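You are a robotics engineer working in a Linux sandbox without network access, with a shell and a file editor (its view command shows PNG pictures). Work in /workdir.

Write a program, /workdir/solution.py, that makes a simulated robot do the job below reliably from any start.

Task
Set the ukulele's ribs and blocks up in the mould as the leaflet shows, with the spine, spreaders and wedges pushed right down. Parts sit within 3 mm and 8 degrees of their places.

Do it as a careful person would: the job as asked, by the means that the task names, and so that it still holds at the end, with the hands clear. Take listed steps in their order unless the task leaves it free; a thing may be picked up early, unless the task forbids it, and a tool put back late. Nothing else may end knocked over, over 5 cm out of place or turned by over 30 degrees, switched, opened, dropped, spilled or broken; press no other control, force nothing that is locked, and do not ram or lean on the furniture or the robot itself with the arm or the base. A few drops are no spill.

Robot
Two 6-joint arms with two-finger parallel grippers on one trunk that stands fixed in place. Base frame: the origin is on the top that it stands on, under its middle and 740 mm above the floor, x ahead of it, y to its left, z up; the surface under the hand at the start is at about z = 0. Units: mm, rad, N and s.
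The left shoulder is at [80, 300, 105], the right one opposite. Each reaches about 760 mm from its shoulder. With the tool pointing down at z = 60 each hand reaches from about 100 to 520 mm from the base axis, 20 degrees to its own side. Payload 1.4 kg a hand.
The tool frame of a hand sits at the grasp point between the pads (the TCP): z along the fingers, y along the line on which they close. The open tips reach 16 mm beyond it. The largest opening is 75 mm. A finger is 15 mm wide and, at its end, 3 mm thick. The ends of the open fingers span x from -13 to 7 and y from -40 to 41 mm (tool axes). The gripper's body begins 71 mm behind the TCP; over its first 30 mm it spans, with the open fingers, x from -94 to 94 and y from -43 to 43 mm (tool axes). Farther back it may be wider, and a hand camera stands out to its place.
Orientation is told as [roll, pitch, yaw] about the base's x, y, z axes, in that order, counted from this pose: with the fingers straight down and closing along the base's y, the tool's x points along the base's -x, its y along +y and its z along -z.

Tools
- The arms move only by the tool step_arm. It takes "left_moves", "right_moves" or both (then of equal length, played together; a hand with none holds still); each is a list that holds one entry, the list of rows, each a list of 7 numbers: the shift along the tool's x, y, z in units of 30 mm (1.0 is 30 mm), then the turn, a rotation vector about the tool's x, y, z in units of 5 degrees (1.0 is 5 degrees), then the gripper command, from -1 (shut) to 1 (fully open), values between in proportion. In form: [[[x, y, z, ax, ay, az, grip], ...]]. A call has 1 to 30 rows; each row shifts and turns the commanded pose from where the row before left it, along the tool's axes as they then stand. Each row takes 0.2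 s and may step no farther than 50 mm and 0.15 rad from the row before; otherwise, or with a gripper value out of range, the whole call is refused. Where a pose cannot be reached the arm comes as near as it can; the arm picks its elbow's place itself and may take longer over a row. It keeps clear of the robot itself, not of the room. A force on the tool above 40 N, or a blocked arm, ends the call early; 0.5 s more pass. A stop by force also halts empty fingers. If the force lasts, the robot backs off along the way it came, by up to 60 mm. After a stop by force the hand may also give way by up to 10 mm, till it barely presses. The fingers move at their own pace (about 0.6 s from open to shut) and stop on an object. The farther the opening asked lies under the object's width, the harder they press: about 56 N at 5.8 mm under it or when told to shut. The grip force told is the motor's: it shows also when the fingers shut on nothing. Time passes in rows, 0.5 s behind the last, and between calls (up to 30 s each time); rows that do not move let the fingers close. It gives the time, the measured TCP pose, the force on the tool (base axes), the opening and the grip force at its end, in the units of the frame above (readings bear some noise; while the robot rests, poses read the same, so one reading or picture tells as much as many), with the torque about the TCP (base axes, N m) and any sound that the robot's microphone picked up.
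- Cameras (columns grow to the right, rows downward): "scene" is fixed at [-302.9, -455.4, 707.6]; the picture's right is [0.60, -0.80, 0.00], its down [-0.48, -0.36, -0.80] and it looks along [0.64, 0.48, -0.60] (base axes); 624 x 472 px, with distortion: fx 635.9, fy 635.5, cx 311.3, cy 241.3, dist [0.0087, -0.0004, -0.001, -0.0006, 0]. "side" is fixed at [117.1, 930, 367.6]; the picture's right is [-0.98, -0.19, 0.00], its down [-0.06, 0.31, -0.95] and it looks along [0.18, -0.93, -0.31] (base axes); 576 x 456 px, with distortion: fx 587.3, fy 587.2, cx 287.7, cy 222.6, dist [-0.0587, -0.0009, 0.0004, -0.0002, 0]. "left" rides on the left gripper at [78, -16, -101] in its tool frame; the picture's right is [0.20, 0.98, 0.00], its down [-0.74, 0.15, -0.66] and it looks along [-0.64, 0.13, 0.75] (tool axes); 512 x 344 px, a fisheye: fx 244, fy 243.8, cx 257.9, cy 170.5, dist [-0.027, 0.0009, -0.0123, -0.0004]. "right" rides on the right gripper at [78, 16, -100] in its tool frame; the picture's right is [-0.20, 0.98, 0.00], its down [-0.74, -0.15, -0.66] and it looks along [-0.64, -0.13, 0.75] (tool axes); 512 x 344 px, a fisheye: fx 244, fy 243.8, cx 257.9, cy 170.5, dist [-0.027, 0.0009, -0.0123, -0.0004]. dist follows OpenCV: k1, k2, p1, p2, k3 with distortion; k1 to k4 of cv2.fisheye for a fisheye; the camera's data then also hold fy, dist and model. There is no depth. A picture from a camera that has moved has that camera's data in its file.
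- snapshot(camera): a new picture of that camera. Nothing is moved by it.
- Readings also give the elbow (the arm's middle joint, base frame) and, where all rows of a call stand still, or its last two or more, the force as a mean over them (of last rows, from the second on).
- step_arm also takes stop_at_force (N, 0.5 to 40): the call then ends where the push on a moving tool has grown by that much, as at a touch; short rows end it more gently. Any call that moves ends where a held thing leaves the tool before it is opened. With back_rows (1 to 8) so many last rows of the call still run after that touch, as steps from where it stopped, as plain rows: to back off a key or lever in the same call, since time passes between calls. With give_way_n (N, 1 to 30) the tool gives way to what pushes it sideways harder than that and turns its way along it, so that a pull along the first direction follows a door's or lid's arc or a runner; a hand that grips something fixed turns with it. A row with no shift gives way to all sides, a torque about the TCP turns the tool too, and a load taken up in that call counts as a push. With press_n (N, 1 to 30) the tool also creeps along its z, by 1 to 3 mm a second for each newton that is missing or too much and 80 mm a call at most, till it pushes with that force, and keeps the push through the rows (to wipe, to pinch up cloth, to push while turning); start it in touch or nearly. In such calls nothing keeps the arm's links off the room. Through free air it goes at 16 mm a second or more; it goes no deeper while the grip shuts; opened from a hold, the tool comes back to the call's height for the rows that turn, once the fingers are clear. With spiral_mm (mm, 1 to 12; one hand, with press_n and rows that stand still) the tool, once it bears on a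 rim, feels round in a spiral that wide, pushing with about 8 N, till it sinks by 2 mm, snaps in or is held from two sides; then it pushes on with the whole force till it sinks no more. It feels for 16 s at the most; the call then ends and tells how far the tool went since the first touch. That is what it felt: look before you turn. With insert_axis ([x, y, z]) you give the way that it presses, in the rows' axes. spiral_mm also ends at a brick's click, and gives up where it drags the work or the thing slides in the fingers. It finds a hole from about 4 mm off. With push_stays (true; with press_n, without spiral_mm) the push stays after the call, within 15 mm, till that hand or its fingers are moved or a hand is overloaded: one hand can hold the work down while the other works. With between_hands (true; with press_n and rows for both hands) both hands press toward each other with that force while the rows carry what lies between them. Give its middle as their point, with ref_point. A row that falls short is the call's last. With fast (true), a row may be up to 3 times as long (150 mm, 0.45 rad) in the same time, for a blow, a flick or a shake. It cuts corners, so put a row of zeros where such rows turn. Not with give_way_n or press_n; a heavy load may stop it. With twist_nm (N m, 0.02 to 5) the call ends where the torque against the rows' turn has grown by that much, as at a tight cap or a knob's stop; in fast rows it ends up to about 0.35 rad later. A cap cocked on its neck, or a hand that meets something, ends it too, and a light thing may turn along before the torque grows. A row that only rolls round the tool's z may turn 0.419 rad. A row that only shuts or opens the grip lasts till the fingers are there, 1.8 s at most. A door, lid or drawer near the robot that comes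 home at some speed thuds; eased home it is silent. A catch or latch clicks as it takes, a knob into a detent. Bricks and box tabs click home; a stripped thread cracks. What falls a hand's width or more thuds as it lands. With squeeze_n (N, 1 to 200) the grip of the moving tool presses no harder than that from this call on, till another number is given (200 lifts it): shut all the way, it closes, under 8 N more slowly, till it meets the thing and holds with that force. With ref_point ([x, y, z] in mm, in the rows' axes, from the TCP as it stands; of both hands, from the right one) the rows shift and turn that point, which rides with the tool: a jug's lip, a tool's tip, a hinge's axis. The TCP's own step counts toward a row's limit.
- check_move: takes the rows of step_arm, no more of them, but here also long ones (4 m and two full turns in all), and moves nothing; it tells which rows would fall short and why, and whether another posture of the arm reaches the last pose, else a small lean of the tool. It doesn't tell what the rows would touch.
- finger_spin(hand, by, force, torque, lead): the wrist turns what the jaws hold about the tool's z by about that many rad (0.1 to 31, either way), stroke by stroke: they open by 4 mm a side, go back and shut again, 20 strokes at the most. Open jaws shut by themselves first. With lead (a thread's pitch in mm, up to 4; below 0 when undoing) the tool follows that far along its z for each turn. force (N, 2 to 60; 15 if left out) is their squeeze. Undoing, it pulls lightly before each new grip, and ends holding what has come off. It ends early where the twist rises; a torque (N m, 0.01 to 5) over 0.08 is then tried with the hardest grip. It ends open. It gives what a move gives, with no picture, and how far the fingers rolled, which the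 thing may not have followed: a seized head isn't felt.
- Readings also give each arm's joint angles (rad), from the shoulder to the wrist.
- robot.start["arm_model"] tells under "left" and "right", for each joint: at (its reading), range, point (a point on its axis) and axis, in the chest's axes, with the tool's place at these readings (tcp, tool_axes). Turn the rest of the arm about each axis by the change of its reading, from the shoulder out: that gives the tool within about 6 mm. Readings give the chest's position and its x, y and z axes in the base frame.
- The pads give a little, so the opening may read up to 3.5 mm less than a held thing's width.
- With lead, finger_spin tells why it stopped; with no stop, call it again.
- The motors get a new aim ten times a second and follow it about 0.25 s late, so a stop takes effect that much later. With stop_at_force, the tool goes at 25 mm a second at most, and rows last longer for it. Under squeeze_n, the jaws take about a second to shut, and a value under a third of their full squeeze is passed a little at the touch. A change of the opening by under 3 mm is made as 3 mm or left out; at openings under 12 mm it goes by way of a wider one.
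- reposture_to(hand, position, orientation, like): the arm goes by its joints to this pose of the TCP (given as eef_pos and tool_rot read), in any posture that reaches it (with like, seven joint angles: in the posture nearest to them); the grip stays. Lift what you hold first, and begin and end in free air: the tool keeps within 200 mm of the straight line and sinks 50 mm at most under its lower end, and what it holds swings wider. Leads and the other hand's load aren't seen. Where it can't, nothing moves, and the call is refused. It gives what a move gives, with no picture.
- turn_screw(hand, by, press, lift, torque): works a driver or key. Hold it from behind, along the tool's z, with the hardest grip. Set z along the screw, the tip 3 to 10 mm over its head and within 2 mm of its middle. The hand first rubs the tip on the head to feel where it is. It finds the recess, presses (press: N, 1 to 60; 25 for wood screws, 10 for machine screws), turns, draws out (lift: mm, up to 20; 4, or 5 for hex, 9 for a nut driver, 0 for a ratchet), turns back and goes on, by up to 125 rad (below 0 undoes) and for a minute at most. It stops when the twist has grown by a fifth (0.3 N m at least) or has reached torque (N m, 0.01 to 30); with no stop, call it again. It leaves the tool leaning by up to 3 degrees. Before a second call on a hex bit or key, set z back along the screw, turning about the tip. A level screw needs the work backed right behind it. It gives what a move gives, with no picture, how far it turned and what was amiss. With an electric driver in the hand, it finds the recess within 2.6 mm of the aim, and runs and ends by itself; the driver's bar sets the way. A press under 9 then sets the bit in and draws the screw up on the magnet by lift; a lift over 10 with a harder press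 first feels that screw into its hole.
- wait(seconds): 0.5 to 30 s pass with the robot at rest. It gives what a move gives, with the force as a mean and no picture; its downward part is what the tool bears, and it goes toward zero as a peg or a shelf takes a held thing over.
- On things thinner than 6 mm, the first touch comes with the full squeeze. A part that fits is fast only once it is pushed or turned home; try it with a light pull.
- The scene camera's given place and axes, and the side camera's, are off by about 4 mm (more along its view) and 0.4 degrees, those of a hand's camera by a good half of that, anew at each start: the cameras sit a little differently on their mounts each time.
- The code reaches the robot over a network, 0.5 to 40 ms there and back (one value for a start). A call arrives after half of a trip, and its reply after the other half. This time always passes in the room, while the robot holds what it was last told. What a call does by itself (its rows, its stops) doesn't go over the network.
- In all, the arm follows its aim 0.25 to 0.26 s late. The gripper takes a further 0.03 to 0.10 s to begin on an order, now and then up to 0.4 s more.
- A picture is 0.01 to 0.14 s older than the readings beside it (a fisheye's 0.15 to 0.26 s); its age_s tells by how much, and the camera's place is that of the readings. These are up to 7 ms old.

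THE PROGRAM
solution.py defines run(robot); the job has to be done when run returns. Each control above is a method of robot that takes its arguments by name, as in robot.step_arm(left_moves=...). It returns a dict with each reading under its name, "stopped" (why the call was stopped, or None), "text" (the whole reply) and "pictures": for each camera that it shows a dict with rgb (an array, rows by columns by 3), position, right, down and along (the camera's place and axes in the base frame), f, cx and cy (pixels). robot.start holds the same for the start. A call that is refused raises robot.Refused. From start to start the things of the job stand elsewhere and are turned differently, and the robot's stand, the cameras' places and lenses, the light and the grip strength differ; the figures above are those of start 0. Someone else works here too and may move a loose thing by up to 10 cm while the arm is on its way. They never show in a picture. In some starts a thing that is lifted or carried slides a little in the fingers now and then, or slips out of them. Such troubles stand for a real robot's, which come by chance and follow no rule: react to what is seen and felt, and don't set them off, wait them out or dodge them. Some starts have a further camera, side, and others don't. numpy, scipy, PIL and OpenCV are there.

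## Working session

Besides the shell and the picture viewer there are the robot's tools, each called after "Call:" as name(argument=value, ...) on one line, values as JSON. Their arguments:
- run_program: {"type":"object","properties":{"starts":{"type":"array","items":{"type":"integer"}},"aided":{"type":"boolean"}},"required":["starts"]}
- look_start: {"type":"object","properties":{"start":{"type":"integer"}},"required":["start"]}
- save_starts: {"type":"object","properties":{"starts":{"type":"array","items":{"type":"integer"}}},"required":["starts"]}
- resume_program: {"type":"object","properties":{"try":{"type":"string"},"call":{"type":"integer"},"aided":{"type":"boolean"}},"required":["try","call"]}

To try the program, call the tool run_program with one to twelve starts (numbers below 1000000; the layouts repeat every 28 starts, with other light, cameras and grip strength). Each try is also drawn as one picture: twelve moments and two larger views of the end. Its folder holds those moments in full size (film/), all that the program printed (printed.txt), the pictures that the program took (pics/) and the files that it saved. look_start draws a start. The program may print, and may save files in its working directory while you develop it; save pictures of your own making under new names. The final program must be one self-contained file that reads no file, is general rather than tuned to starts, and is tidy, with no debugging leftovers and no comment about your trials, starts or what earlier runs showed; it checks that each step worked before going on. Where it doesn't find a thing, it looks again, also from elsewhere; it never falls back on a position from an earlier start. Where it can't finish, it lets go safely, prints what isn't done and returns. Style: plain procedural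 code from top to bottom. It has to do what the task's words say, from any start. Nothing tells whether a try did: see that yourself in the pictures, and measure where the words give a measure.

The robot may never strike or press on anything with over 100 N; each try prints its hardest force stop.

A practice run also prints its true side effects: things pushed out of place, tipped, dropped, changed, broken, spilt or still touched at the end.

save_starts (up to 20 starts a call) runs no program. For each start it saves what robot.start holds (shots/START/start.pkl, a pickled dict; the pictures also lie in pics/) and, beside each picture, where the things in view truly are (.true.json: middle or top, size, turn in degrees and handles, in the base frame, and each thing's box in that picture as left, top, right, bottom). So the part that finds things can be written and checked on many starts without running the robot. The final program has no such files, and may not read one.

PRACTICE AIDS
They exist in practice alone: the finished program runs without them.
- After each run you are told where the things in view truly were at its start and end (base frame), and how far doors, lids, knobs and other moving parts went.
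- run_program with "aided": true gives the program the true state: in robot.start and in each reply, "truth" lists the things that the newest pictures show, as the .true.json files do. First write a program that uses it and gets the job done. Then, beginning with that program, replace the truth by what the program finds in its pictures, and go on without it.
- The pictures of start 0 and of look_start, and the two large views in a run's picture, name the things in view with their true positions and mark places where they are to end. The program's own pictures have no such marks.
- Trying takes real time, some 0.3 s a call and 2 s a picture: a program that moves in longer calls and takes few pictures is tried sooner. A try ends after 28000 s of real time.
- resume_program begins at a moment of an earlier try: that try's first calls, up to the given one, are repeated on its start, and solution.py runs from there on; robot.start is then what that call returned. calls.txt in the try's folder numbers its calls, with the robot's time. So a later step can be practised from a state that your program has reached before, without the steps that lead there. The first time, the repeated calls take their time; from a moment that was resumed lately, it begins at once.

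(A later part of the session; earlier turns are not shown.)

View /workdir/v/m0.png

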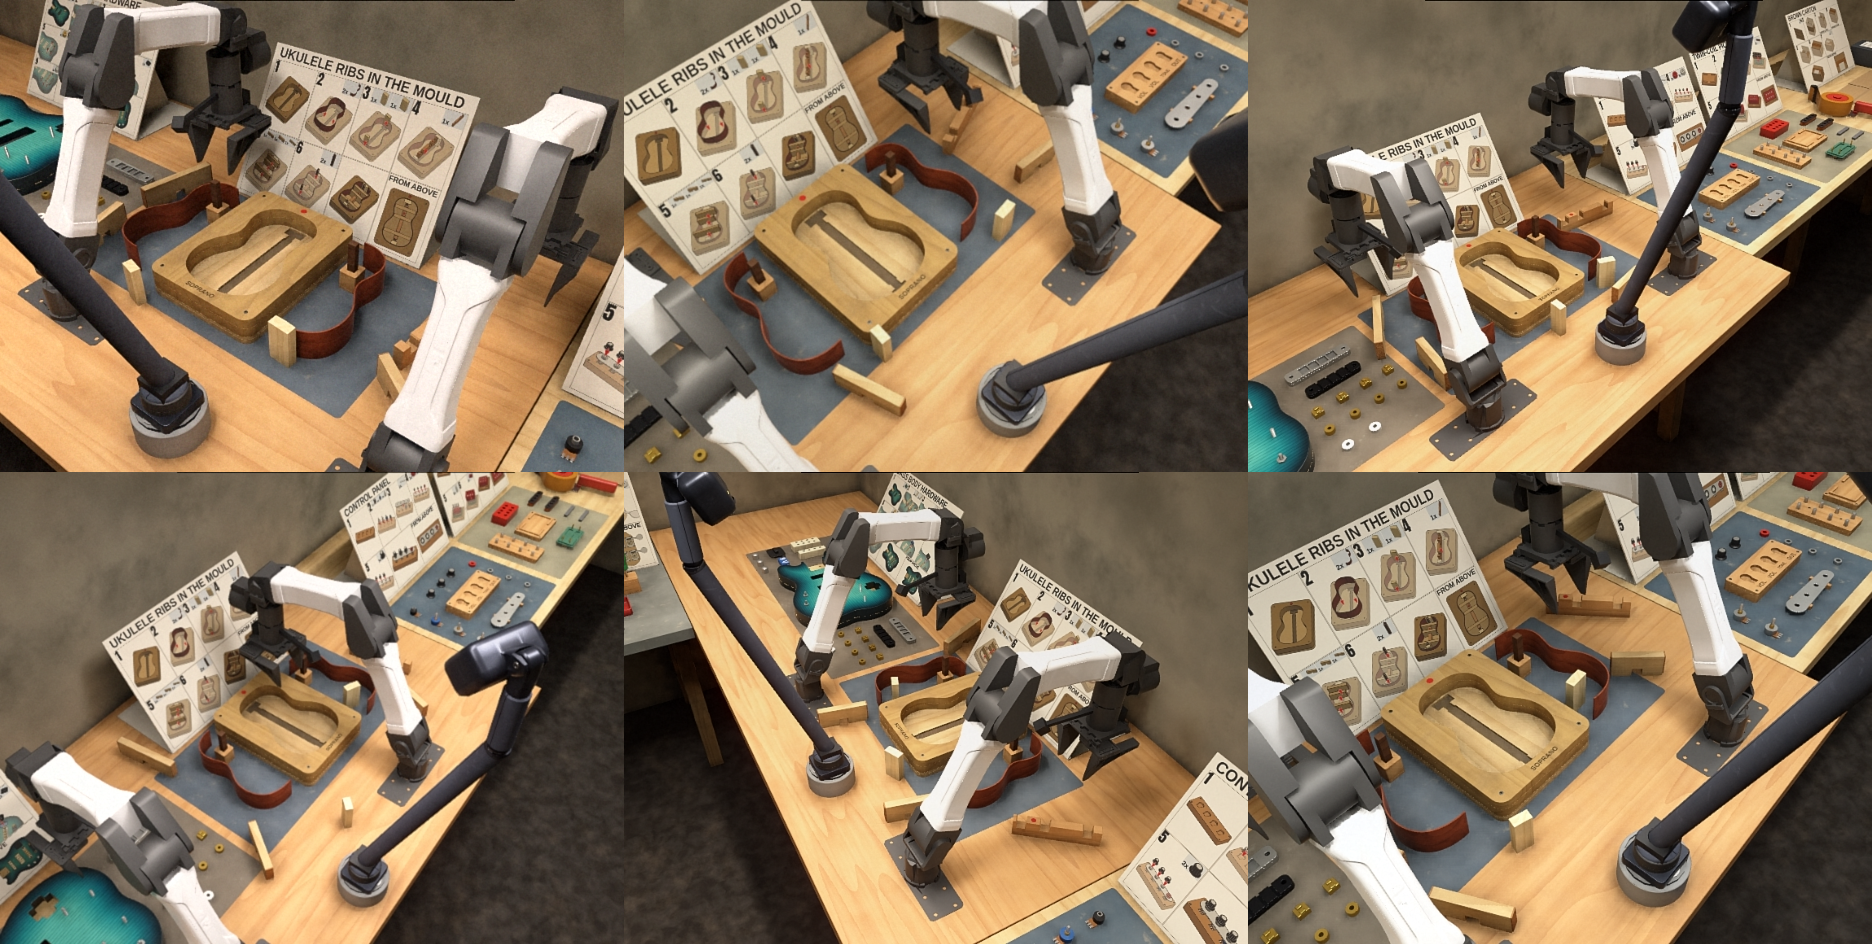

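View /workdir/v/m1.png

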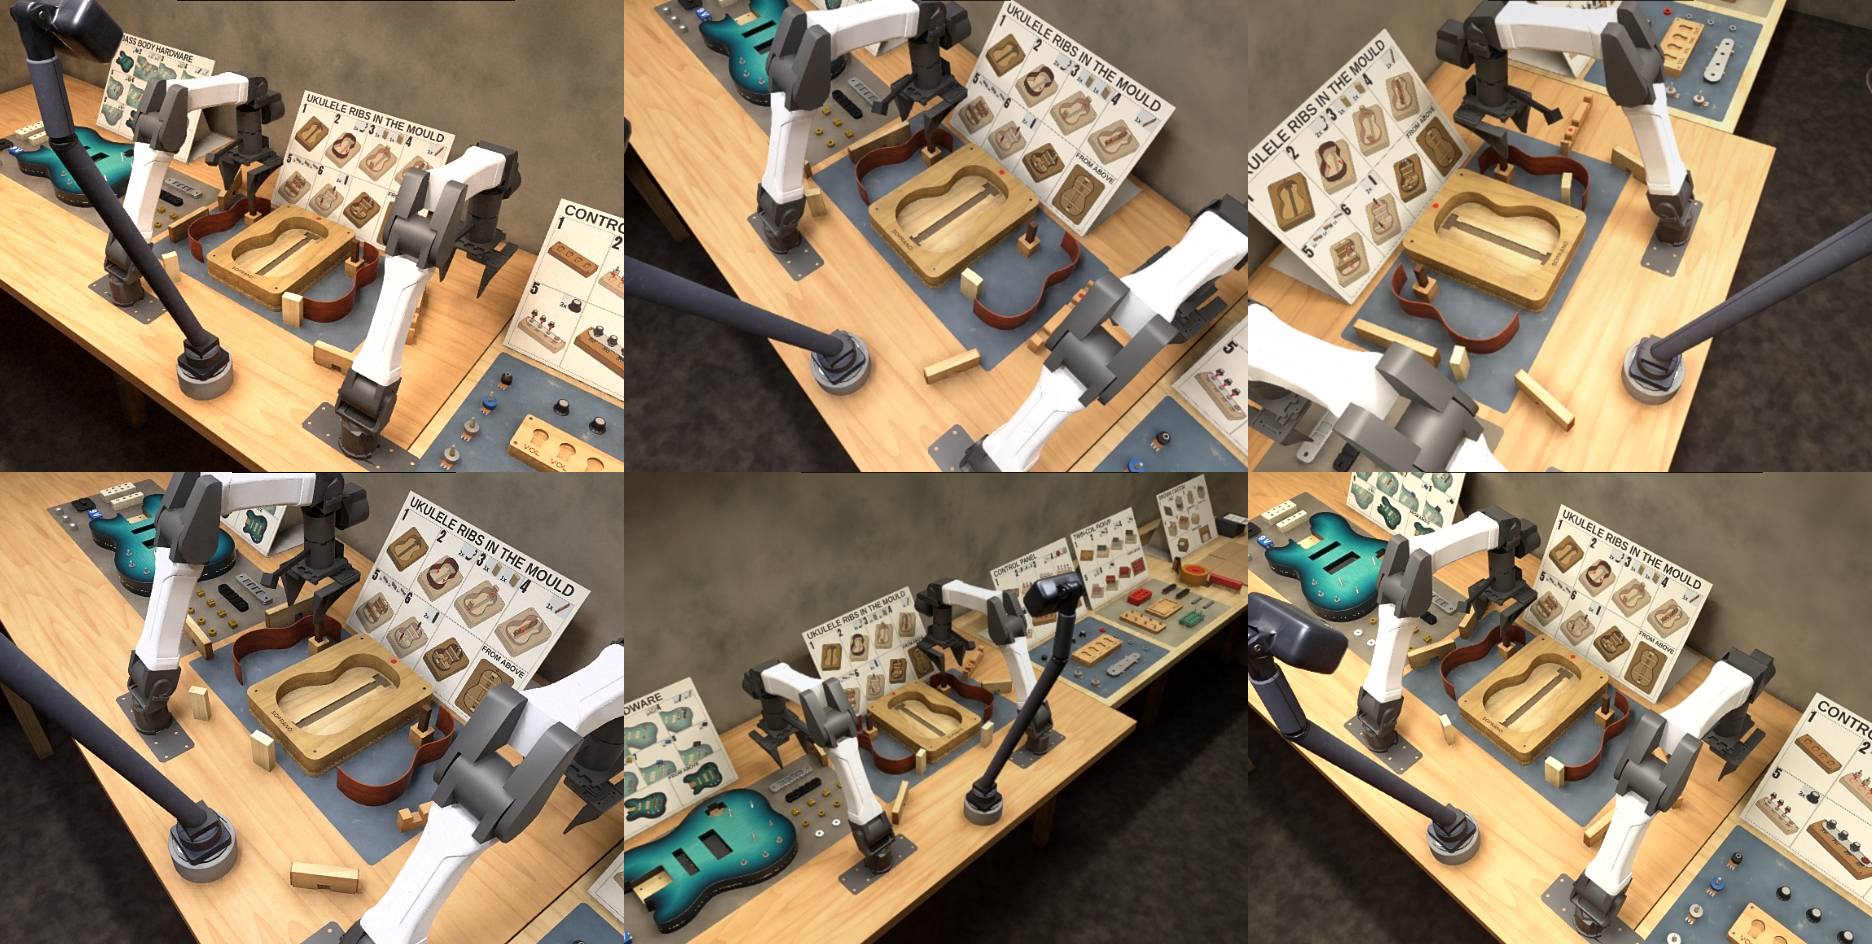

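```bash
cd /workdir; ls; python3 -c "
import pickle,numpy as np
for s in range(28):
    d=pickle.load(open(f'shots/{s}/start.pkl','rb'))
    p=d['pictures']
    print(s,d['left_eef_pos'],d['right_eef_pos'],'scene',p['scene']['position'],round(p['scene']['f']),'side',p['side']['position'] if 'side' in p else None,p['left']['rgb'].shape,p['left']['f'],p['right']['f'],p['left']['model'])
"
```

```text
pics
shots
start0
v
0 [398.5, 293.1, 115.7] [400.7, -293.6, 122.5] scene [-302.9 -455.4  707.6] 636 side [117.1 930.  367.6] (344, 512, 3) 244.0 244.0 fisheye
1 [400.5, 292.6, 115.7] [399.8, -292.5, 122.6] scene [-137.7  323.1  930.9] 636 side [-586.4  804.2  566.7] (344, 512, 3) 244.0 244.0 fisheye
2 [399.4, 292.1, 118.7] [401.0, -292.6, 125.2] scene [-568.3  757.1  878.3] 636 side [-653.9 -881.9  630.8] (344, 512, 3) 244.0 244.0 fisheye
3 [399.2, 293.2, 115.4] [399.5, -292.6, 122.7] scene [-258.3  533.4 1152.4] 636 side [-127.4 -945.5  458. ] (344, 512, 3) 244.0 244.0 fisheye
4 [400.4, 291.7, 127.4] [399.1, -292.1, 125.2] scene [-257.8 -929.8 1005.6] 636 side [-382.3 -751.3  348.1] (344, 512, 3) 244.0 244.0 fisheye
5 [398.5, 292.7, 105.7] [399.3, -292.1, 125.1] scene [-194.5  418.7  821.3] 634 side [ -288.6 -1192.4   486.7] (344, 512, 3) 244.0 244.0 fisheye
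6 [398.4, 292.3, 112.8] [398.7, -293.2, 122.9] scene [-515.9 -651.6  886.2] 636 side [200.9 966.  401.4] (344, 512, 3) 244.0 244.0 fisheye
7 [400.2, 293.4, 116.4] [399.9, -293.4, 123.5] scene [ -79.2 -354.3  913.5] 535 side [181.1 999.4 374.1] (344, 512, 3) 244.0 244.0 fisheye
8 [399.3, 291.9, 117.1] [400.0, -291.9, 123.4] scene [ -7.6 395.1 913.5] 571 side [ -324.1 -1201.6   628.9] (344, 512, 3) 244.0 244.0 fisheye
9 [399.3, 292.1, 116.6] [400.1, -291.8, 123.5] scene [-150.2 -468.8  811.8] 586 side [-153.4 1280.9  487.1] (344, 512, 3) 244.0 244.0 fisheye
10 [399.8, 292.2, 113.4] [401.0, -292.1, 121.9] scene [-714.7  885.8 1206.9] 636 side [  -13.3 -1014.4   510.8] (344, 512, 3) 244.0 244.0 fisheye
11 [399.0, 291.8, 116.7] [397.3, -293.1, 126.7] scene [-280.9 -527.6 1150.2] 636 side [133.9 957.6 334.5] (344, 512, 3) 244.0 244.0 fisheye
12 [396.5, 291.5, 116.9] [400.1, -292.7, 122.3] scene [   6.2 1216.4  816.3] 636 side [  56.6 -823.5  452.1] (344, 512, 3) 244.0 244.0 fisheye
13 [399.2, 292.1, 128.8] [399.8, -292.9, 125.8] scene [-265.1  698.6 1144. ] 636 side [ -95.7 1256.3  394. ] (344, 512, 3) 244.0 244.0 fisheye
14 [400.2, 292.3, 114.6] [398.7, -292.5, 122.5] scene [-225.1  687.8 1244.3] 636 side [-36.1 940.  464.2] (344, 512, 3) 244.0 244.0 fisheye
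15 [398.3, 292.7, 112.4] [400.9, -293.1, 122.4] scene [-678.2 1192.4 1064. ] 636 side [-737.6 -796.5  649.2] (344, 512, 3) 244.0 244.0 fisheye
16 [399.2, 292.0, 115.6] [400.6, -292.5, 122.7] scene [-203.6 -500.6  817.8] 598 side [-327.5 1183.5  474.8] (344, 512, 3) 244.0 244.0 fisheye
17 [285.4, 440.9, 103.2] [399.5, -292.8, 122.1] scene [-213.2 -333.4  943.7] 580 side [ -600.4 -1327.1   721.2] (344, 512, 3) 244.0 244.0 fisheye
18 [399.6, 292.0, 125.4] [401.4, -293.2, 114.0] scene [-280.9 -869.6 1027.8] 636 side [-472.9  685.5  439.2] (344, 512, 3) 244.0 244.0 fisheye
19 [398.3, 292.2, 115.3] [400.4, -292.6, 122.5] scene [-201.8 1113.  1337.5] 636 side [-951.7 1086.8  566.6] (344, 512, 3) 244.0 244.0 fisheye
20 [398.8, 292.6, 114.8] [400.3, -292.4, 122.0] scene [-424.7 1095.6 1298.3] 636 side [ -73.5 1236.5  468.1] (344, 512, 3) 244.0 244.0 fisheye
21 [399.4, 291.5, 115.9] [399.8, -292.1, 122.5] scene [-386.7 -507.7  640.3] 636 side [-1587.4 -1970.6   856.2] (344, 512, 3) 244.0 244.0 fisheye
22 [399.9, 291.9, 115.2] [399.1, -292.9, 122.6] scene [ -146.9 -1313.8  1091.4] 636 side [ -52.5 1210.4  530.1] (344, 512, 3) 244.0 244.0 fisheye
23 [400.2, 292.5, 115.4] [400.2, -293.3, 122.5] scene [-280.3 -541.7 1190.9] 636 side [-335.6  678.9  503.2] (344, 512, 3) 244.0 244.0 fisheye
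24 [399.7, 292.2, 114.8] [400.1, -292.3, 122.1] scene [ -76.7 -370.3  888.3] 503 side [-304.8  660.6  531.4] (344, 512, 3) 244.0 244.0 fisheye
25 [399.4, 292.3, 125.2] [397.7, -292.9, 127.6] scene [  48.7  853.8 1151.8] 636 side [ -126.7 -1144.    522.9] (344, 512, 3) 244.0 244.0 fisheye
26 [399.7, 292.1, 115.2] [400.4, -292.7, 122.2] scene [-170.1  667.2 1105. ] 636 side [-662.9 1148.5  810.1] (344, 512, 3) 244.0 244.0 fisheye
27 [398.0, 291.8, 115.5] [400.1, -292.7, 122.0] scene [-259.  -700.1  788.2] 601 side [ -739.3 -1982.2   875.6] (344, 512, 3) 244.0 244.0 fisheye
```

View /workdir/v/m2.png

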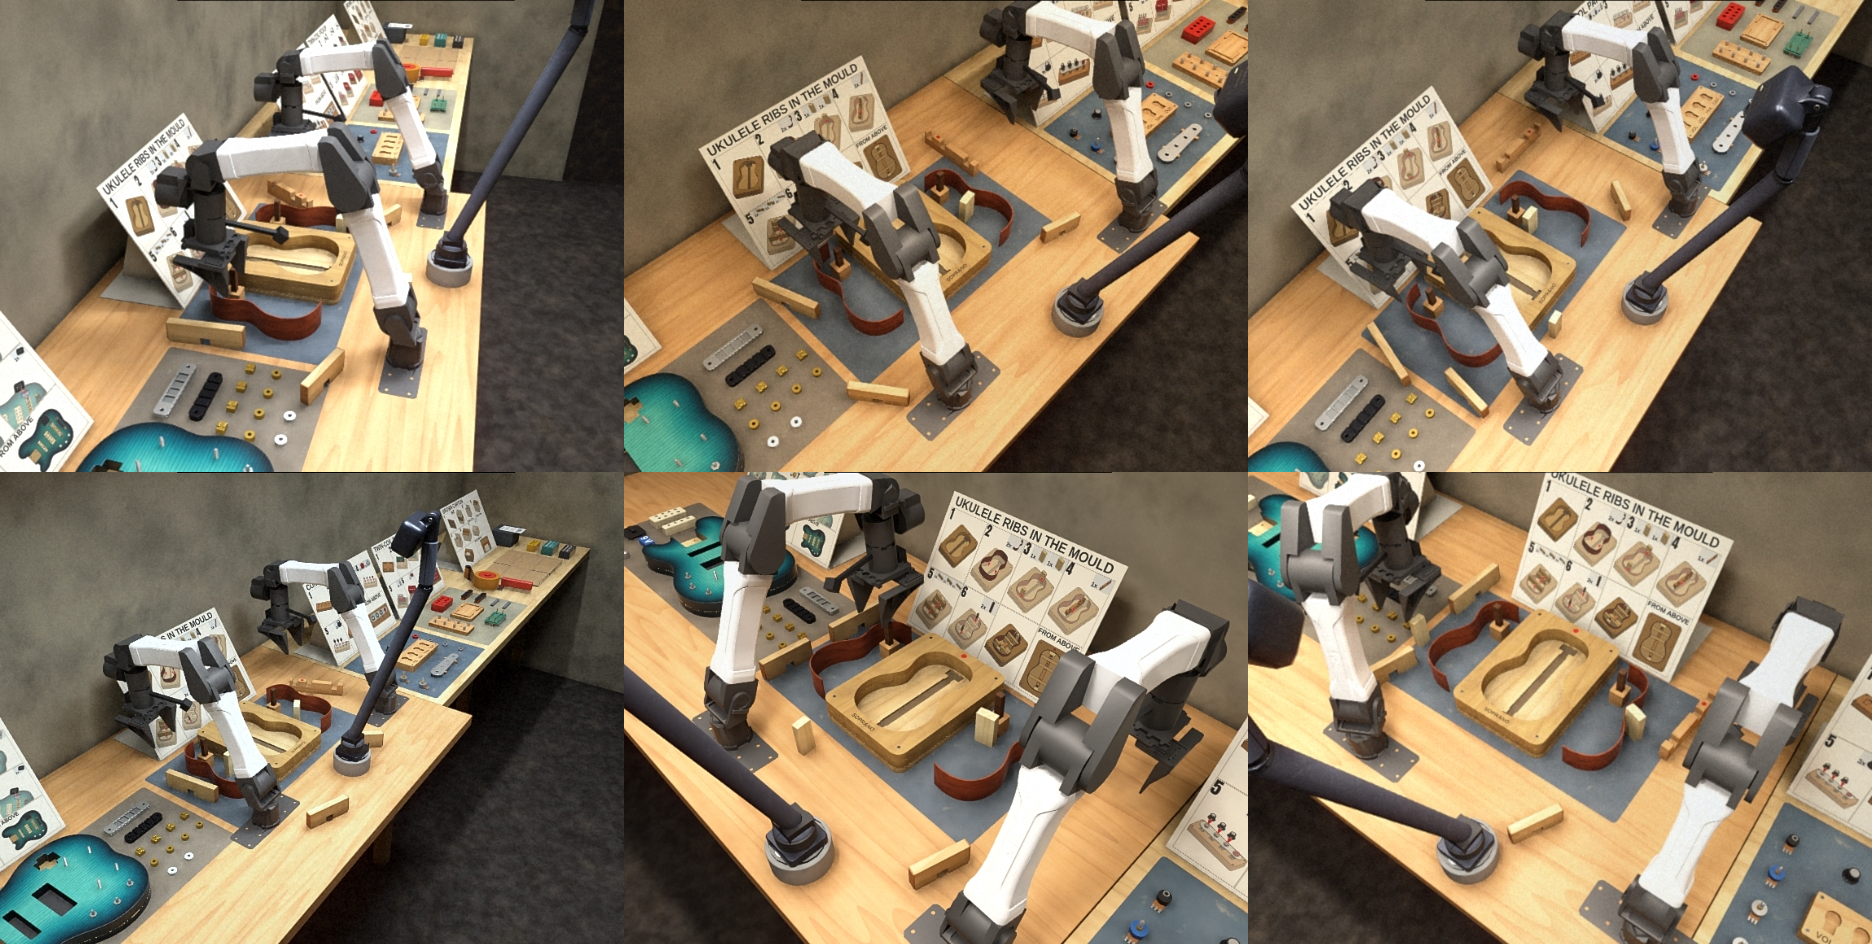

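```bash
mkdir -p /workdir/dev; cd /workdir/dev; cat > kin0.py <<'E'
import numpy as np, pickle
from scipy.spatial.transform import Rotation as Rot
R0=np.diag([-1.,1,-1])
def rot(roll=0,pitch=0,yaw=0): return Rot.from_euler('xyz',[roll,pitch,yaw]).as_matrix()@R0
def mk(R,p):
    T=np.eye(4);T[:3,:3]=R;T[:3,3]=p;return T
J=[0,1,3,4,5,6]
class Arm:
    def __init__(s,m,chest):
        s.at=np.array(m['at'])[J];s.pt=np.array(m['point'])[J]+chest;s.ax=np.array(m['axis'])[J];s.ax/=np.linalg.norm(s.ax,axis=1)[:,None]
        s.rng=np.array(m['range'])[J]
        U,_,V=np.linalg.svd(np.array(m['tool_axes']).T)
        s.T0=mk(U@V,np.array(m['tcp'])+chest)
    def fk(s,q,full=False):
        T=np.eye(4);P=[];A=[]
        for i in range(6):
            P.append(T[:3,:3]@s.pt[i]+T[:3,3]);A.append(T[:3,:3]@s.ax[i])
            R=Rot.from_rotvec(s.ax[i]*(q[i]-s.at[i])).as_matrix()
            T=T@mk(R,s.pt[i]-R@s.pt[i])
        T=T@s.T0
        return (T,np.array(P),np.array(A)) if full else T
    def ik(s,T,q=None):
        if q is None:
            q=s.at.copy(); q[0]=np.arctan2(T[1,3]-s.pt[0,1],T[0,3]-s.pt[0,0])*s.ax[0,2]
        q=q.copy()
        for it in range(40):
            F,P,A=s.fk(q,True)
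            e=np.r_[T[:3,3]-F[:3,3],200*Rot.from_matrix(T[:3,:3]@F[:3,:3].T).as_rotvec()]
            if np.linalg.norm(e)<.05:break
            Jm=np.vstack([np.cross(A,F[:3,3]-P).T,200*A.T])
            dq=np.linalg.solve(Jm.T@Jm+20*np.eye(6),Jm.T@e)
            q=q+dq*min(1,.5/np.abs(dq).max())
        ok=np.linalg.norm(e)<1
        return q,(np.minimum(q-s.rng[:,0],s.rng[:,1]-q).min() if ok else -9)
if __name__=='__main__':
    d=pickle.load(open('../shots/0/start.pkl','rb'))
    a=Arm(d['arm_model']['left'],np.array(d['chest position']))
    for pitch in (0,-.3,-.6):
      print('pitch',pitch,' cols r=',list(range(80,620,40)))
      for z in (30,60,100,140,180,220,260,300,350,400):
        print(z,' '.join('%5.2f'%a.ik(mk(rot(0,pitch,0),[60+r,300,z]))[1] for r in range(80,620,40)))
E
python3 kin0.py
```

```text
pitch 0  cols r= [80, 120, 160, 200, 240, 280, 320, 360, 400, 440, 480, 520, 560, 600]
30  0.44  0.53  0.59  0.61  0.60  0.57  0.52  0.44  0.34  0.18 -9.00 -9.00 -9.00 -9.00
60  0.30  0.39  0.45  0.48  0.48  0.45  0.41  0.33  0.23  0.04 -9.00 -9.00 -9.00 -9.00
100  0.14  0.23  0.28  0.31  0.32  0.30  0.25  0.18  0.06 -9.00 -9.00 -9.00 -9.00 -9.00
140 -0.01  0.07  0.13  0.15  0.16  0.14  0.09  0.01 -0.16 -9.00 -9.00 -9.00 -9.00 -9.00
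180 -0.15 -0.08 -0.03 -0.00 -0.00 -0.03 -0.08 -0.20 -9.00 -9.00 -9.00 -9.00 -9.00 -9.00
220 -0.29 -0.23 -0.18 -0.17 -0.17 -0.21 -0.30 -9.00 -9.00 -9.00 -9.00 -9.00 -9.00 -9.00
260 -0.43 -0.38 -0.35 -0.34 -0.37 -0.44 -9.00 -9.00 -9.00 -9.00 -9.00 -9.00 -9.00 -9.00
300 -0.60 -0.56 -0.54 -0.56 -0.65 -9.00 -9.00 -9.00 -9.00 -9.00 -9.00 -9.00 -9.00 -9.00
350 -0.87 -0.87 -9.00 -9.00 -9.00 -9.00 -9.00 -9.00 -9.00 -9.00 -9.00 -9.00 -9.00 -9.00
400 -9.00 -9.00 -9.00 -9.00 -9.00 -9.00 -9.00 -9.00 -9.00 -9.00 -9.00 -9.00 -9.00 -9.00
pitch -0.3  cols r= [80, 120, 160, 200, 240, 280, 320, 360, 400, 440, 480, 520, 560, 600]
30  0.34  0.39  0.47  0.58  0.70  0.84  0.89  0.85  0.80  0.72  0.61  0.42 -9.00 -9.00
60  0.32  0.48  0.58  0.68  0.75  0.77  0.77  0.74  0.69  0.61  0.49  0.26 -9.00 -9.00
100  0.20  0.34  0.45  0.53  0.58  0.61  0.61  0.58  0.53  0.45  0.32 -9.00 -9.00 -9.00
140  0.08  0.20  0.30  0.37  0.42  0.45  0.45  0.42  0.37  0.28  0.06 -9.00 -9.00 -9.00
180 -0.03  0.07  0.16  0.22  0.27  0.29  0.29  0.26  0.19  0.05 -9.00 -9.00 -9.00 -9.00
220 -0.15 -0.06  0.02  0.07  0.11  0.13  0.11  0.07 -0.04 -9.00 -9.00 -9.00 -9.00 -9.00
260 -0.28 -0.20 -0.13 -0.08 -0.06 -0.06 -0.09 -0.18 -9.00 -9.00 -9.00 -9.00 -9.00 -9.00
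300 -0.42 -0.35 -0.30 -0.26 -0.25 -0.28 -0.43 -9.00 -9.00 -9.00 -9.00 -9.00 -9.00 -9.00
350 -0.66 -0.61 -0.58 -0.61 -9.00 -9.00 -9.00 -9.00 -9.00 -9.00 -9.00 -9.00 -9.00 -9.00
400 -9.00 -9.00 -9.00 -9.00 -9.00 -9.00 -9.00 -9.00 -9.00 -9.00 -9.00 -9.00 -9.00 -9.00
pitch -0.6  cols r= [80, 120, 160, 200, 240, 280, 320, 360, 400, 440, 480, 520, 560, 600]
30  0.08  0.25  0.28  0.34  0.43  0.55  0.68  0.83  1.00  1.18  1.15  1.06  0.94  0.66
60  0.17  0.38  0.39  0.45  0.53  0.64  0.76  0.91  1.07  1.10  1.04  0.96  0.83  0.45
100  0.23  0.42  0.56  0.61  0.68  0.78  0.89  0.99  0.98  0.95  0.89  0.81  0.66 -9.00
140  0.16  0.32  0.47  0.59  0.69  0.76  0.81  0.83  0.82  0.79  0.74  0.64  0.43 -9.00
180  0.08  0.22  0.35  0.46  0.55  0.61  0.65  0.67  0.66  0.63  0.56  0.43 -9.00 -9.00
220 -0.00  0.12  0.23  0.33  0.40  0.46  0.49  0.51  0.49  0.45  0.35 -9.00 -9.00 -9.00
260 -0.11  0.01  0.11  0.19  0.26  0.30  0.33  0.33  0.31  0.23 -9.00 -9.00 -9.00 -9.00
300 -0.22 -0.12 -0.03  0.04  0.10  0.13  0.15  0.13  0.05 -9.00 -9.00 -9.00 -9.00 -9.00
350 -0.41 -0.32 -0.24 -0.18 -0.15 -0.14 -0.19 -9.00 -9.00 -9.00 -9.00 -9.00 -9.00 -9.00
400 -9.00 -9.00 -9.00 -9.00 -9.00 -9.00 -9.00 -9.00 -9.00 -9.00 -9.00 -9.00 -9.00 -9.00
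```

```bash
cd /workdir/dev; cat > base0.py <<'E'
import numpy as np, pickle, time, os, cv2
from scipy.spatial.transform import Rotation as Rot
R0=np.diag([-1.,1,-1])
np.set_printoptions(precision=2,suppress=True,linewidth=200)
def rot(roll=0,pitch=0,yaw=0): return Rot.from_euler('xyz',[roll,pitch,yaw]).as_matrix()@R0
def mk(R,p):
    T=np.eye(4);T[:3,:3]=R;T[:3,3]=p;return T
def pose(r,h): return mk(rot(*r[h+'_tool_rot']),r[h+'_eef_pos'])
def rows(A,B,g,step=25,turn=.12):
    d=B[:3,3]-A[:3,3]; w=Rot.from_matrix(A[:3,:3].T@B[:3,:3]).as_rotvec()
    n=int(max(1,np.ceil(np.linalg.norm(d)/step),np.ceil(np.linalg.norm(w)/turn)))
    out=[]
    for i in range(n):
        R=A[:3,:3]@Rot.from_rotvec(w*i/n).as_matrix()
        out.append([float(v) for v in [*(R.T@d/n/30),*(w/n/np.radians(5)),g]])
    return out
def diff(A,B): return np.r_[B[:3,3]-A[:3,3],np.degrees(Rot.from_matrix(B[:3,:3]@A[:3,:3].T).as_rotvec())]
E
cat base0.py > ../solution.py; cat >> ../solution.py <<'E'
def run(robot):
    print(os.getcwd(),os.path.exists('/workdir/dev'),[a for a in dir(robot) if a[0]!='_'])
    log=[robot.start]
    r=robot.start
    print(r.get('truth'))
    cmd={h:pose(r,h) for h in('left','right')}
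    for i in range(2):
        t=time.time()
        r=robot.step_arm(left_moves=[[[0,0,0,0,0,0,1]]*2]);print('zero',diff(cmd['left'],pose(r,'left')),r['t'],list(r['pictures']),time.time()-t)
    print(r['text'])
    def go(h,p,pitch,yaw,roll=0,snap=True):
        nonlocal r
        T=mk(rot(roll,pitch,yaw),p)
        rw=rows(cmd[h],T,1)+[[0,0,0,0,0,0,1]]*2
        t=time.time()
        for k in range(0,len(rw),30):
            r=robot.step_arm(**{h+'_moves':[rw[k:k+30]]})
        cmd[h]=T
        print(h,p,pitch,yaw,diff(T,pose(r,h)),r[h+'_wrist_force'],r['stopped'],r['t'],list(r['pictures']),round(time.time()-t,1))
        if snap:
            t=time.time()
            s=robot.snapshot(camera=h);log.append((h,r,s));print('  snap',round(time.time()-t,1),list(s.keys())[:6])
    go('left',[330,300,160],-.2,0)
    go('left',[260,200,200],-.3,-.3)
    go('left',[200,120,200],-.3,0)
    go('left',[260,120,160],-.2,0)
    go('left',[330,120,130],-.1,0)
    go('left',[380,120,200],-.7,0)
    go('left',[400,40,200],-.8,0)
    go('left',[400,200,200],-.8,0)
    go('left',[420,120,150],-.6,0)
    go('left',[420,20,130],-.6,0)
    go('left',[420,220,130],-.6,0)
    go('left',[310,160,140],-.1,-1.57)
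    go('left',[300,300,160],-.2,0)
    go('right',[300,-220,160],-.2,0)
    go('right',[330,-200,90],0,0)
    go('right',[350,-220,90],0,1.4)
    go('right',[280,-80,160],-.2,.5)
    go('right',[280,20,180],-.4,.9)
    print(r['text'])
    print(robot.check_move(right_moves=[[[0,0,-10,0,0,0,1]]]))
    pickle.dump(log,open('log.pkl','wb'))
E
```

```text
(no output)
```

Call:
run_program(starts=[0], aided=true)

```text
start 0: the program ran to its end; ended at 43 s after 39 calls; force stops 0; side effects: none; picture: runs/003_start0/film.png
truly, at the start (base frame, mm): bent mahogany rib middle [310.0, -60.0, 28.0], turned -90.0 degrees; bent mahogany rib middle [308.0, 309.0, 28.0], turned 86.0 degrees; wide neck block middle [180.0, -42.0, 36.0], turned -94.0 degrees; narrow tail block middle [138.0, 227.0, 36.0], turned -104.0 degrees; notched spine middle [350.0, -200.0, 20.0], turned -11.0 degrees; long spreader middle [393.0, 399.0, 24.0], turned 168.0 degrees; short spreader middle [211.0, -215.0, 24.0], turned -125.0 degrees; medium spreader middle [210.0, 403.0, 24.0], turned 11.0 degrees; walnut wedge middle [375.0, -32.0, 48.0], turned 0.0 degrees; walnut wedge middle [375.0, 272.0, 48.0], turned 0.0 degrees; black jack socket middle [278.0, -435.0, 11.0], turned -90.0 degrees; brass saddle middle [278.0, 456.0, 7.0], turned -90.0 degrees; leaflet middle [570.0, 108.0, 133.0], turned -89.0 degrees; blue tone potentiometer middle [209.0, -435.0, 18.0], turned -90.0 degrees; brass thumb nut middle [228.0, 458.0, 5.0], turned -90.0 degrees; brass saddle middle [278.0, 504.0, 7.0], turned -90.0 degrees
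truly, at the end (base frame, mm): bent mahogany rib middle [310.0, -60.0, 28.0], turned -90.0 degrees; bent mahogany rib middle [308.0, 309.0, 28.0], turned 86.0 degrees; wide neck block middle [180.0, -42.0, 36.0], turned -94.0 degrees; narrow tail block middle [138.0, 227.0, 36.0], turned -104.0 degrees; notched spine middle [350.0, -200.0, 20.0], turned -11.0 degrees; long spreader middle [393.0, 399.0, 24.0], turned 168.0 degrees; short spreader middle [211.0, -215.0, 24.0], turned -125.0 degrees; medium spreader middle [210.0, 403.0, 24.0], turned 11.0 degrees; walnut wedge middle [375.0, -32.0, 48.0], turned 0.0 degrees; walnut wedge middle [375.0, 272.0, 48.0], turned 0.0 degrees; brass saddle middle [278.0, 456.0, 7.0], turned -90.0 degrees; brass thumb nut middle [228.0, 458.0, 5.0], turned -90.0 degrees; brass saddle middle [278.0, 504.0, 7.0], turned -90.0 degrees; brass thumb nut middle [228.0, 507.0, 5.0], turned -90.0 degrees; black tailpiece middle [330.0, 540.0, 6.0], turned 0.0 degrees; brass saddle middle [278.0, 552.0, 7.0], turned -90.0 degrees
0.0 rad; no clear posture reaches the last pose from here)', 'right hand would fall short': 'row 1 (row 1: joint 4 at its end (1 is at the shoulder); short by 210.0 mm and 0.0 rad; no clear posture reaches the last pose from here)', 'truth': [{'name': 'bent mahogany rib', 'centre': [310.0, -60.0, 28.0], 'size': [80.0, 236.0, 55.0], 'yaw': -90.0, 'tilt': 0, 'foot_top_z': [0.0, 55.0]}, {'name': 'bent mahogany rib', 'centre': [308.0, 309.0, 28.0], 'size': [80.0, 236.0, 55.0], 'yaw': 86.0, 'tilt': 180, 'foot_top_z': [0.0, 55.0]}, {'name': 'wide neck block', 'centre': [180.0, -42.0, 36.0], 'size': [38.0, 18.0, 72.0], 'yaw': -94.0, 'tilt': 0, 'foot_top_z': [0.0, 72.0]}, {'name': 'narrow tail block', 'centre': [138.0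, 227.0, 36.0], 'size': [30.0, 16.0, 72.0], 'yaw': -104.0, 'tilt': 0, 'foot_top_z': [0.0, 72.0]}, {'name': 'notched spine', 'centre': [350.0, -200.0, 20.0], 'size': [171.0, 18.0, 40.0], 'yaw': -11.0, 'tilt': 0, 'foot_top_z': [0.0, 40.0]}, {'name': 'long spreader', 'centre': [393.0, 399.0, 24.0], 'size': [152.0, 16.0, 47.0], 'yaw': 168.0, 'tilt': 0, 'foot_top_z': [0.0, 47.0]}, {'name': 'short spreader', 'centre': [211.0, -215.0, 24.0], 'size': [98.0, 16.0, 47.0], 'yaw': -125.0, 'tilt': 0, 'foot_top_z': [0.0, 47.0]}, {'name': 'medium spreader', 'centre': [210.0, 403.0, 24.0], 'size': [116.0, 16.0, 47.0], 'yaw': 11.0, 'tilt': 0, 'foot_top_z': [0.0, 47.0]}, {'name': 'walnut wedge', 'centre': [375.0, -32.0, 48.0], 'size': [12.0, 14.0, 87.0], 'yaw': 0.0, 'tilt': 0, 'foot_top_z': [4.0, 91.0]}, {'name': 'walnut wedge', 'centre': [375.0, 272.0, 48.0], 'size': [12.0, 14.0, 87.0], 'yaw': 0.0, 'tilt': 0, 'foot_top_z': [4.0, 91.0]}, {'name': 'brass saddle', 'centre': [278.0, 456.0, 7.0], 'size': [18.0, 15.0, 14.0], 'yaw': -90.0, 'tilt': 0, 'foot_top_z': [0.0, 14.0]}, {'name': 'brass thumb nut', 'centre': [228.0, 458.0, 5.0], 'size': [18.0, 17.0, 10.0], 'yaw': -90.0, 'tilt': 0, 'foot_top_z': [0.0, 10.0]}, {'name': 'brass saddle', 'centre': [278.0, 504.0, 7.0], 'size': [18.0, 15.0, 14.0], 'yaw': -90.0, 'tilt': 0, 'foot_top_z': [0.0, 14.0]}, {'name': 'brass thumb nut', 'centre': [228.0, 507.0, 5.0], 'size': [18.0, 17.0, 10.0], 'yaw': -90.0, 'tilt': 0, 'foot_top_z': [0.0, 10.0]}, {'name': 'black tailpiece', 'centre': [330.0, 540.0, 6.0], 'size': [24.0, 108.0, 12.0], 'yaw': 0.0, 'tilt': 0, 'foot_top_z': [0.0, 12.0]}, {'name': 'brass saddle', 'centre': [278.0, 552.0, 7.0], 'size': [18.0, 15.0, 14.0], 'yaw': -90.0, 'tilt': 0, 'foot_top_z': [0.0, 14.0]}], 'pictures': {}}
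```

```bash
cd /workdir/runs/003_start0; ls . pics | head -30 | tr '\n' ' '; cut -c1-260 printed.txt | head -75; head -5 calls.txt | cut -c1-200
```

```text
.: calls.txt film film.png log.pkl pics printed.txt solution.py  pics: 000_left.json 000_left.png 000_right.json 000_right.png 000_scene.json 000_scene.png 000_side.json 000_side.png 004_left.json 004_left.png 007_left.json 007_left.png 009_left.json 009_left.png 011_left.json 011_left.png 014_left.json 014_left.png 016_left.json 016_left.png /workdir/runs/003_start0 True ['Refused', 'start']
[{'name': 'bent mahogany rib', 'centre': [310.0, -60.0, 28.0], 'size': [80.0, 236.0, 55.0], 'yaw': -90.0, 'tilt': 0, 'foot_top_z': [0.0, 55.0]}, {'name': 'bent mahogany rib', 'centre': [308.0, 309.0, 28.0], 'size': [80.0, 236.0, 55.0], 'yaw': 86.0, 'tilt': 180
zero [ 0.1  -0.4   0.   -0.06 -0.11 -0.  ] 1.0 [] 0.7549211978912354
zero [ 0.1  -0.4   0.   -0.06 -0.11 -0.  ] 1.9 [] 0.6877193450927734
t: 1.9
left_eef_pos: [398.6, 292.7, 115.7]
left_tool_rot: [-0.017, -0.002, 0.005]
left_wrist_force: [-0.2, 0.3, 0.3]
left_mean force: [0.05, -0.06, -0.12]
left_wrist_torque: [0.02, -0.03, 0.0]
left_opening: 75.0
left_grip_force: 0.0
left_joint angles: [0.01, 0.431, 0.0, 1.335, 1.374, 1.553, 0.016]
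left_elbow: [190.0, 299.1, 345.0]
right_eef_pos: [400.9, -293.2, 122.5]
right_tool_rot: [0.017, 0.0, -0.009]
right_wrist_force: [0.3, 0.0, 0.6]
right_mean force: [-0.03, 0.32, -0.36]
right_wrist_torque: [-0.02, 0.04, -0.04]
right_opening: 75.0
right_grip_force: 0.1
right_joint angles: [0.009, 0.445, 0.0, 1.288, 1.408, 1.553, 0.017]
right_elbow: [193.9, -299.0, 343.1]
left joints allow a turn about the tool's z of: [2.094, -2.094]
chest position: [0.1, 0.1, 105.0]
chest axes: [[1.0, 0.0, 0.0], [0.0, 1.0, 0.0], [0.0, 0.0, 1.0]]
left [330, 300, 160] -0.2 0 [-0.3  -2.4  -1.1  -0.91  1.37  0.4 ] [3.6, -1.2, 2.1] None 3.6 [] 1.4
  snap 0.7 ['stopped', 'text', 'taken', 'truth', 'pictures']
left [260, 200, 200] -0.3 -0.3 [ 7.4  -3.6  -1.8  -0.8   0.01 -0.24] [2.6, 0.1, 0.8] None 5.9 [] 1.7
  snap 0.9 ['stopped', 'text', 'taken', 'truth', 'pictures']
left [200, 120, 200] -0.3 0 [-1.9   0.9  -3.5  -0.66  0.4  -0.83] [-1.3, 2.4, -4.2] None 7.7 [] 1.2
  snap 0.6 ['stopped', 'text', 'taken', 'truth', 'pictures']
left [260, 120, 160] -0.2 0 [-5.1   6.9  -1.3   1.57  0.69  0.42] [-3.9, 2.9, -2.5] None 9.2 [] 1.2
  snap 0.6 ['stopped', 'text', 'taken', 'truth', 'pictures']
left [330, 120, 130] -0.1 0 [-6.2   2.8   2.7   0.8  -0.06  0.37] [-5.7, 2.2, -2.9] None 11.0 [] 1.3
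  snap 0.9 ['stopped', 'text', 'taken', 'truth', 'pictures']
left [380, 120, 200] -0.7 0 [ 1.6  -0.1  -5.3  -0.32  1.72  0.32] [3.4, -3.6, 2.5] None 13.2 [] 1.5
  snap 0.6 ['stopped', 'text', 'taken', 'truth', 'pictures']
left [400, 40, 200] -0.8 0 [-5.1   6.9  -1.1   0.58  1.14 -0.69] [-1.9, 4.2, -1.5] None 14.9 [] 1.6
  snap 0.6 ['stopped', 'text', 'taken', 'truth', 'pictures']
left [400, 200, 200] -0.8 0 [-0.8   1.8  -2.    0.48  0.92  0.89] [3.9, -1.7, 2.0] None 17.3 [] 1.8
  snap 0.8 ['stopped', 'text', 'taken', 'truth', 'pictures']
left [420, 120, 150] -0.6 0 [-1.3   2.8   0.7  -0.57 -0.63 -0.51] [-4.6, 3.4, -2.8] None 19.1 [] 1.5
  snap 0.5 ['stopped', 'text', 'taken', 'truth', 'pictures']
left [420, 20, 130] -0.6 0 [-1.1  -0.3   4.3  -0.99 -0.4  -0.8 ] [-4.3, 5.1, -3.3] None 21.0 [] 1.5
  snap 0.6 ['stopped', 'text', 'taken', 'truth', 'pictures']
left [420, 220, 130] -0.6 0 [ 0.9   0.6  -1.5   0.66  1.26  0.96] [4.4, -1.6, 1.8] None 23.6 [] 1.8
  snap 0.8 ['stopped', 'text', 'taken', 'truth', 'pictures']
left [310, 160, 140] -0.1 -1.57 [-0.7   2.7  -0.3   0.12 -0.97  0.96] [-3.4, 2.4, -2.9] None 27.4 [] 2.9
  snap 0.6 ['stopped', 'text', 'taken', 'truth', 'pictures']
left [300, 300, 160] -0.2 0 [ 0.7  -4.1  -1.   -0.67  0.98 -1.22] [3.1, 0.1, 2.2] None 31.1 [] 2.6
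  snap 0.8 ['stopped', 'text', 'taken', 'truth', 'pictures']
right [300, -220, 160] -0.2 0 [-3.5  -0.7  -1.2   0.16  2.06  0.72] [3.9, -0.1, 2.4] None 33.3 [] 1.6
  snap 0.6 ['stopped', 'text', 'taken', 'truth', 'pictures']
right [330, -200, 90] 0 0 [-9.8  -7.4   0.6  -1.44  1.2   0.53] [-3.8, -1.7, -0.9] None 35.0 [] 1.6
  snap 0.6 ['stopped', 'text', 'taken', 'truth', 'pictures']
right [350, -220, 90] 0 1.4 [-0.8  -4.6  -3.9  -1.51  1.62 -1.17] [4.0, 0.6, 0.5] None 38.4 [] 3.5
  snap 0.9 ['stopped', 'text', 'taken', 'truth', 'pictures']
right [280, -80, 160] -0.2 0.5 [ -0.2    3.8  -11.9   -0.56   1.59   0.68] [0.7, -0.1, -3.2] None 41.0 [] 1.7
  snap 0.5 ['stopped', 'text', 'taken', 'truth', 'pictures']
right [280, 20, 180] -0.4 0.9 [-6.4  -9.3  -0.1  -1.16  0.66 -1.23] [-3.0, -3.5, -2.5] None 43.0 [] 1.2
  snap 0.5 ['stopped', 'text', 'taken', 'truth', 'pictures']
t: 43.0
left_eef_pos: [300.4, 296.7, 158.5]
left_tool_rot: [-0.012, -0.182, -0.017]
left_wrist_force: [3.8, -0.6, 0.9]
left_mean force: [2.84, -0.09, 1.65]
left_wrist_torque: [-0.07, 0.06, -0.04]
left_opening: 75.0
left_grip_force: 0.0
left_joint angles: [0.007, -0.113, 0.0, 1.784, 1.29, 1.557, -0.01]
left_elbow: [50.0, 300.0, 366.9]
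right_eef_pos: [273.6, 10.7, 179.9]
right_tool_rot: [-0.004, -0.377, 0.88]
right_wrist_force: [-3.0, -3.5, -2.5]
1 1.0 s step_arm
2 1.9 s step_arm
3 3.6 s step_arm
4 3.6 s snapshot
5 5.9 s step_arm
```

```bash
cd /workdir; cat > dev/mont.py <<'E'
import sys,cv2,numpy as np
def mont(files,out,cols=3,scale=1.0,flip=True,labels=None):
    ims=[]
    for i,f in enumerate(files):
        im=cv2.imread(f) if isinstance(f,str) else f
        if flip: im=im[::-1,::-1]
        im=cv2.resize(np.ascontiguousarray(im),None,fx=scale,fy=scale,interpolation=cv2.INTER_CUBIC if scale>1 else cv2.INTER_AREA)
        lab=labels[i] if labels else (f.split('/')[-1] if isinstance(f,str) else str(i))
        cv2.putText(im,lab,(4,14),0,.5,(0,255,0),1);ims.append(im)
    H=max(i.shape[0] for i in ims);W=max(i.shape[1] for i in ims)
    ims=[np.pad(i,((0,H-i.shape[0]),(0,W-i.shape[1]),(0,0))) for i in ims]
    while len(ims)%cols: ims.append(ims[0]*0)
    cv2.imwrite(out,np.vstack([np.hstack(ims[i:i+cols]) for i in range(0,len(ims),cols)]))
if __name__=='__main__':
    mont(sys.argv[4:],sys.argv[1],int(sys.argv[2]),float(sys.argv[3]))
E
ls runs/003_start0/pics/*.png | xargs -n1 basename | tr '\n' ' '; F=($(ls runs/003_start0/pics/*.png | grep -v 000_)); python3 dev/mont.py v/a.png 3 1.25 ${F[@]:0:12}; python3 dev/mont.py v/b.png 3 1.25 ${F[@]:12:6}
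```

```text
000_left.png 000_right.png 000_scene.png 000_side.png 004_left.png 007_left.png 009_left.png 011_left.png 014_left.png 016_left.png 018_left.png 021_left.png 023_left.png 025_left.png 028_left.png 030_left.png 033_left.png 035_right.png 037_right.png 040_right.png 042_right.png 044_right.png 
```

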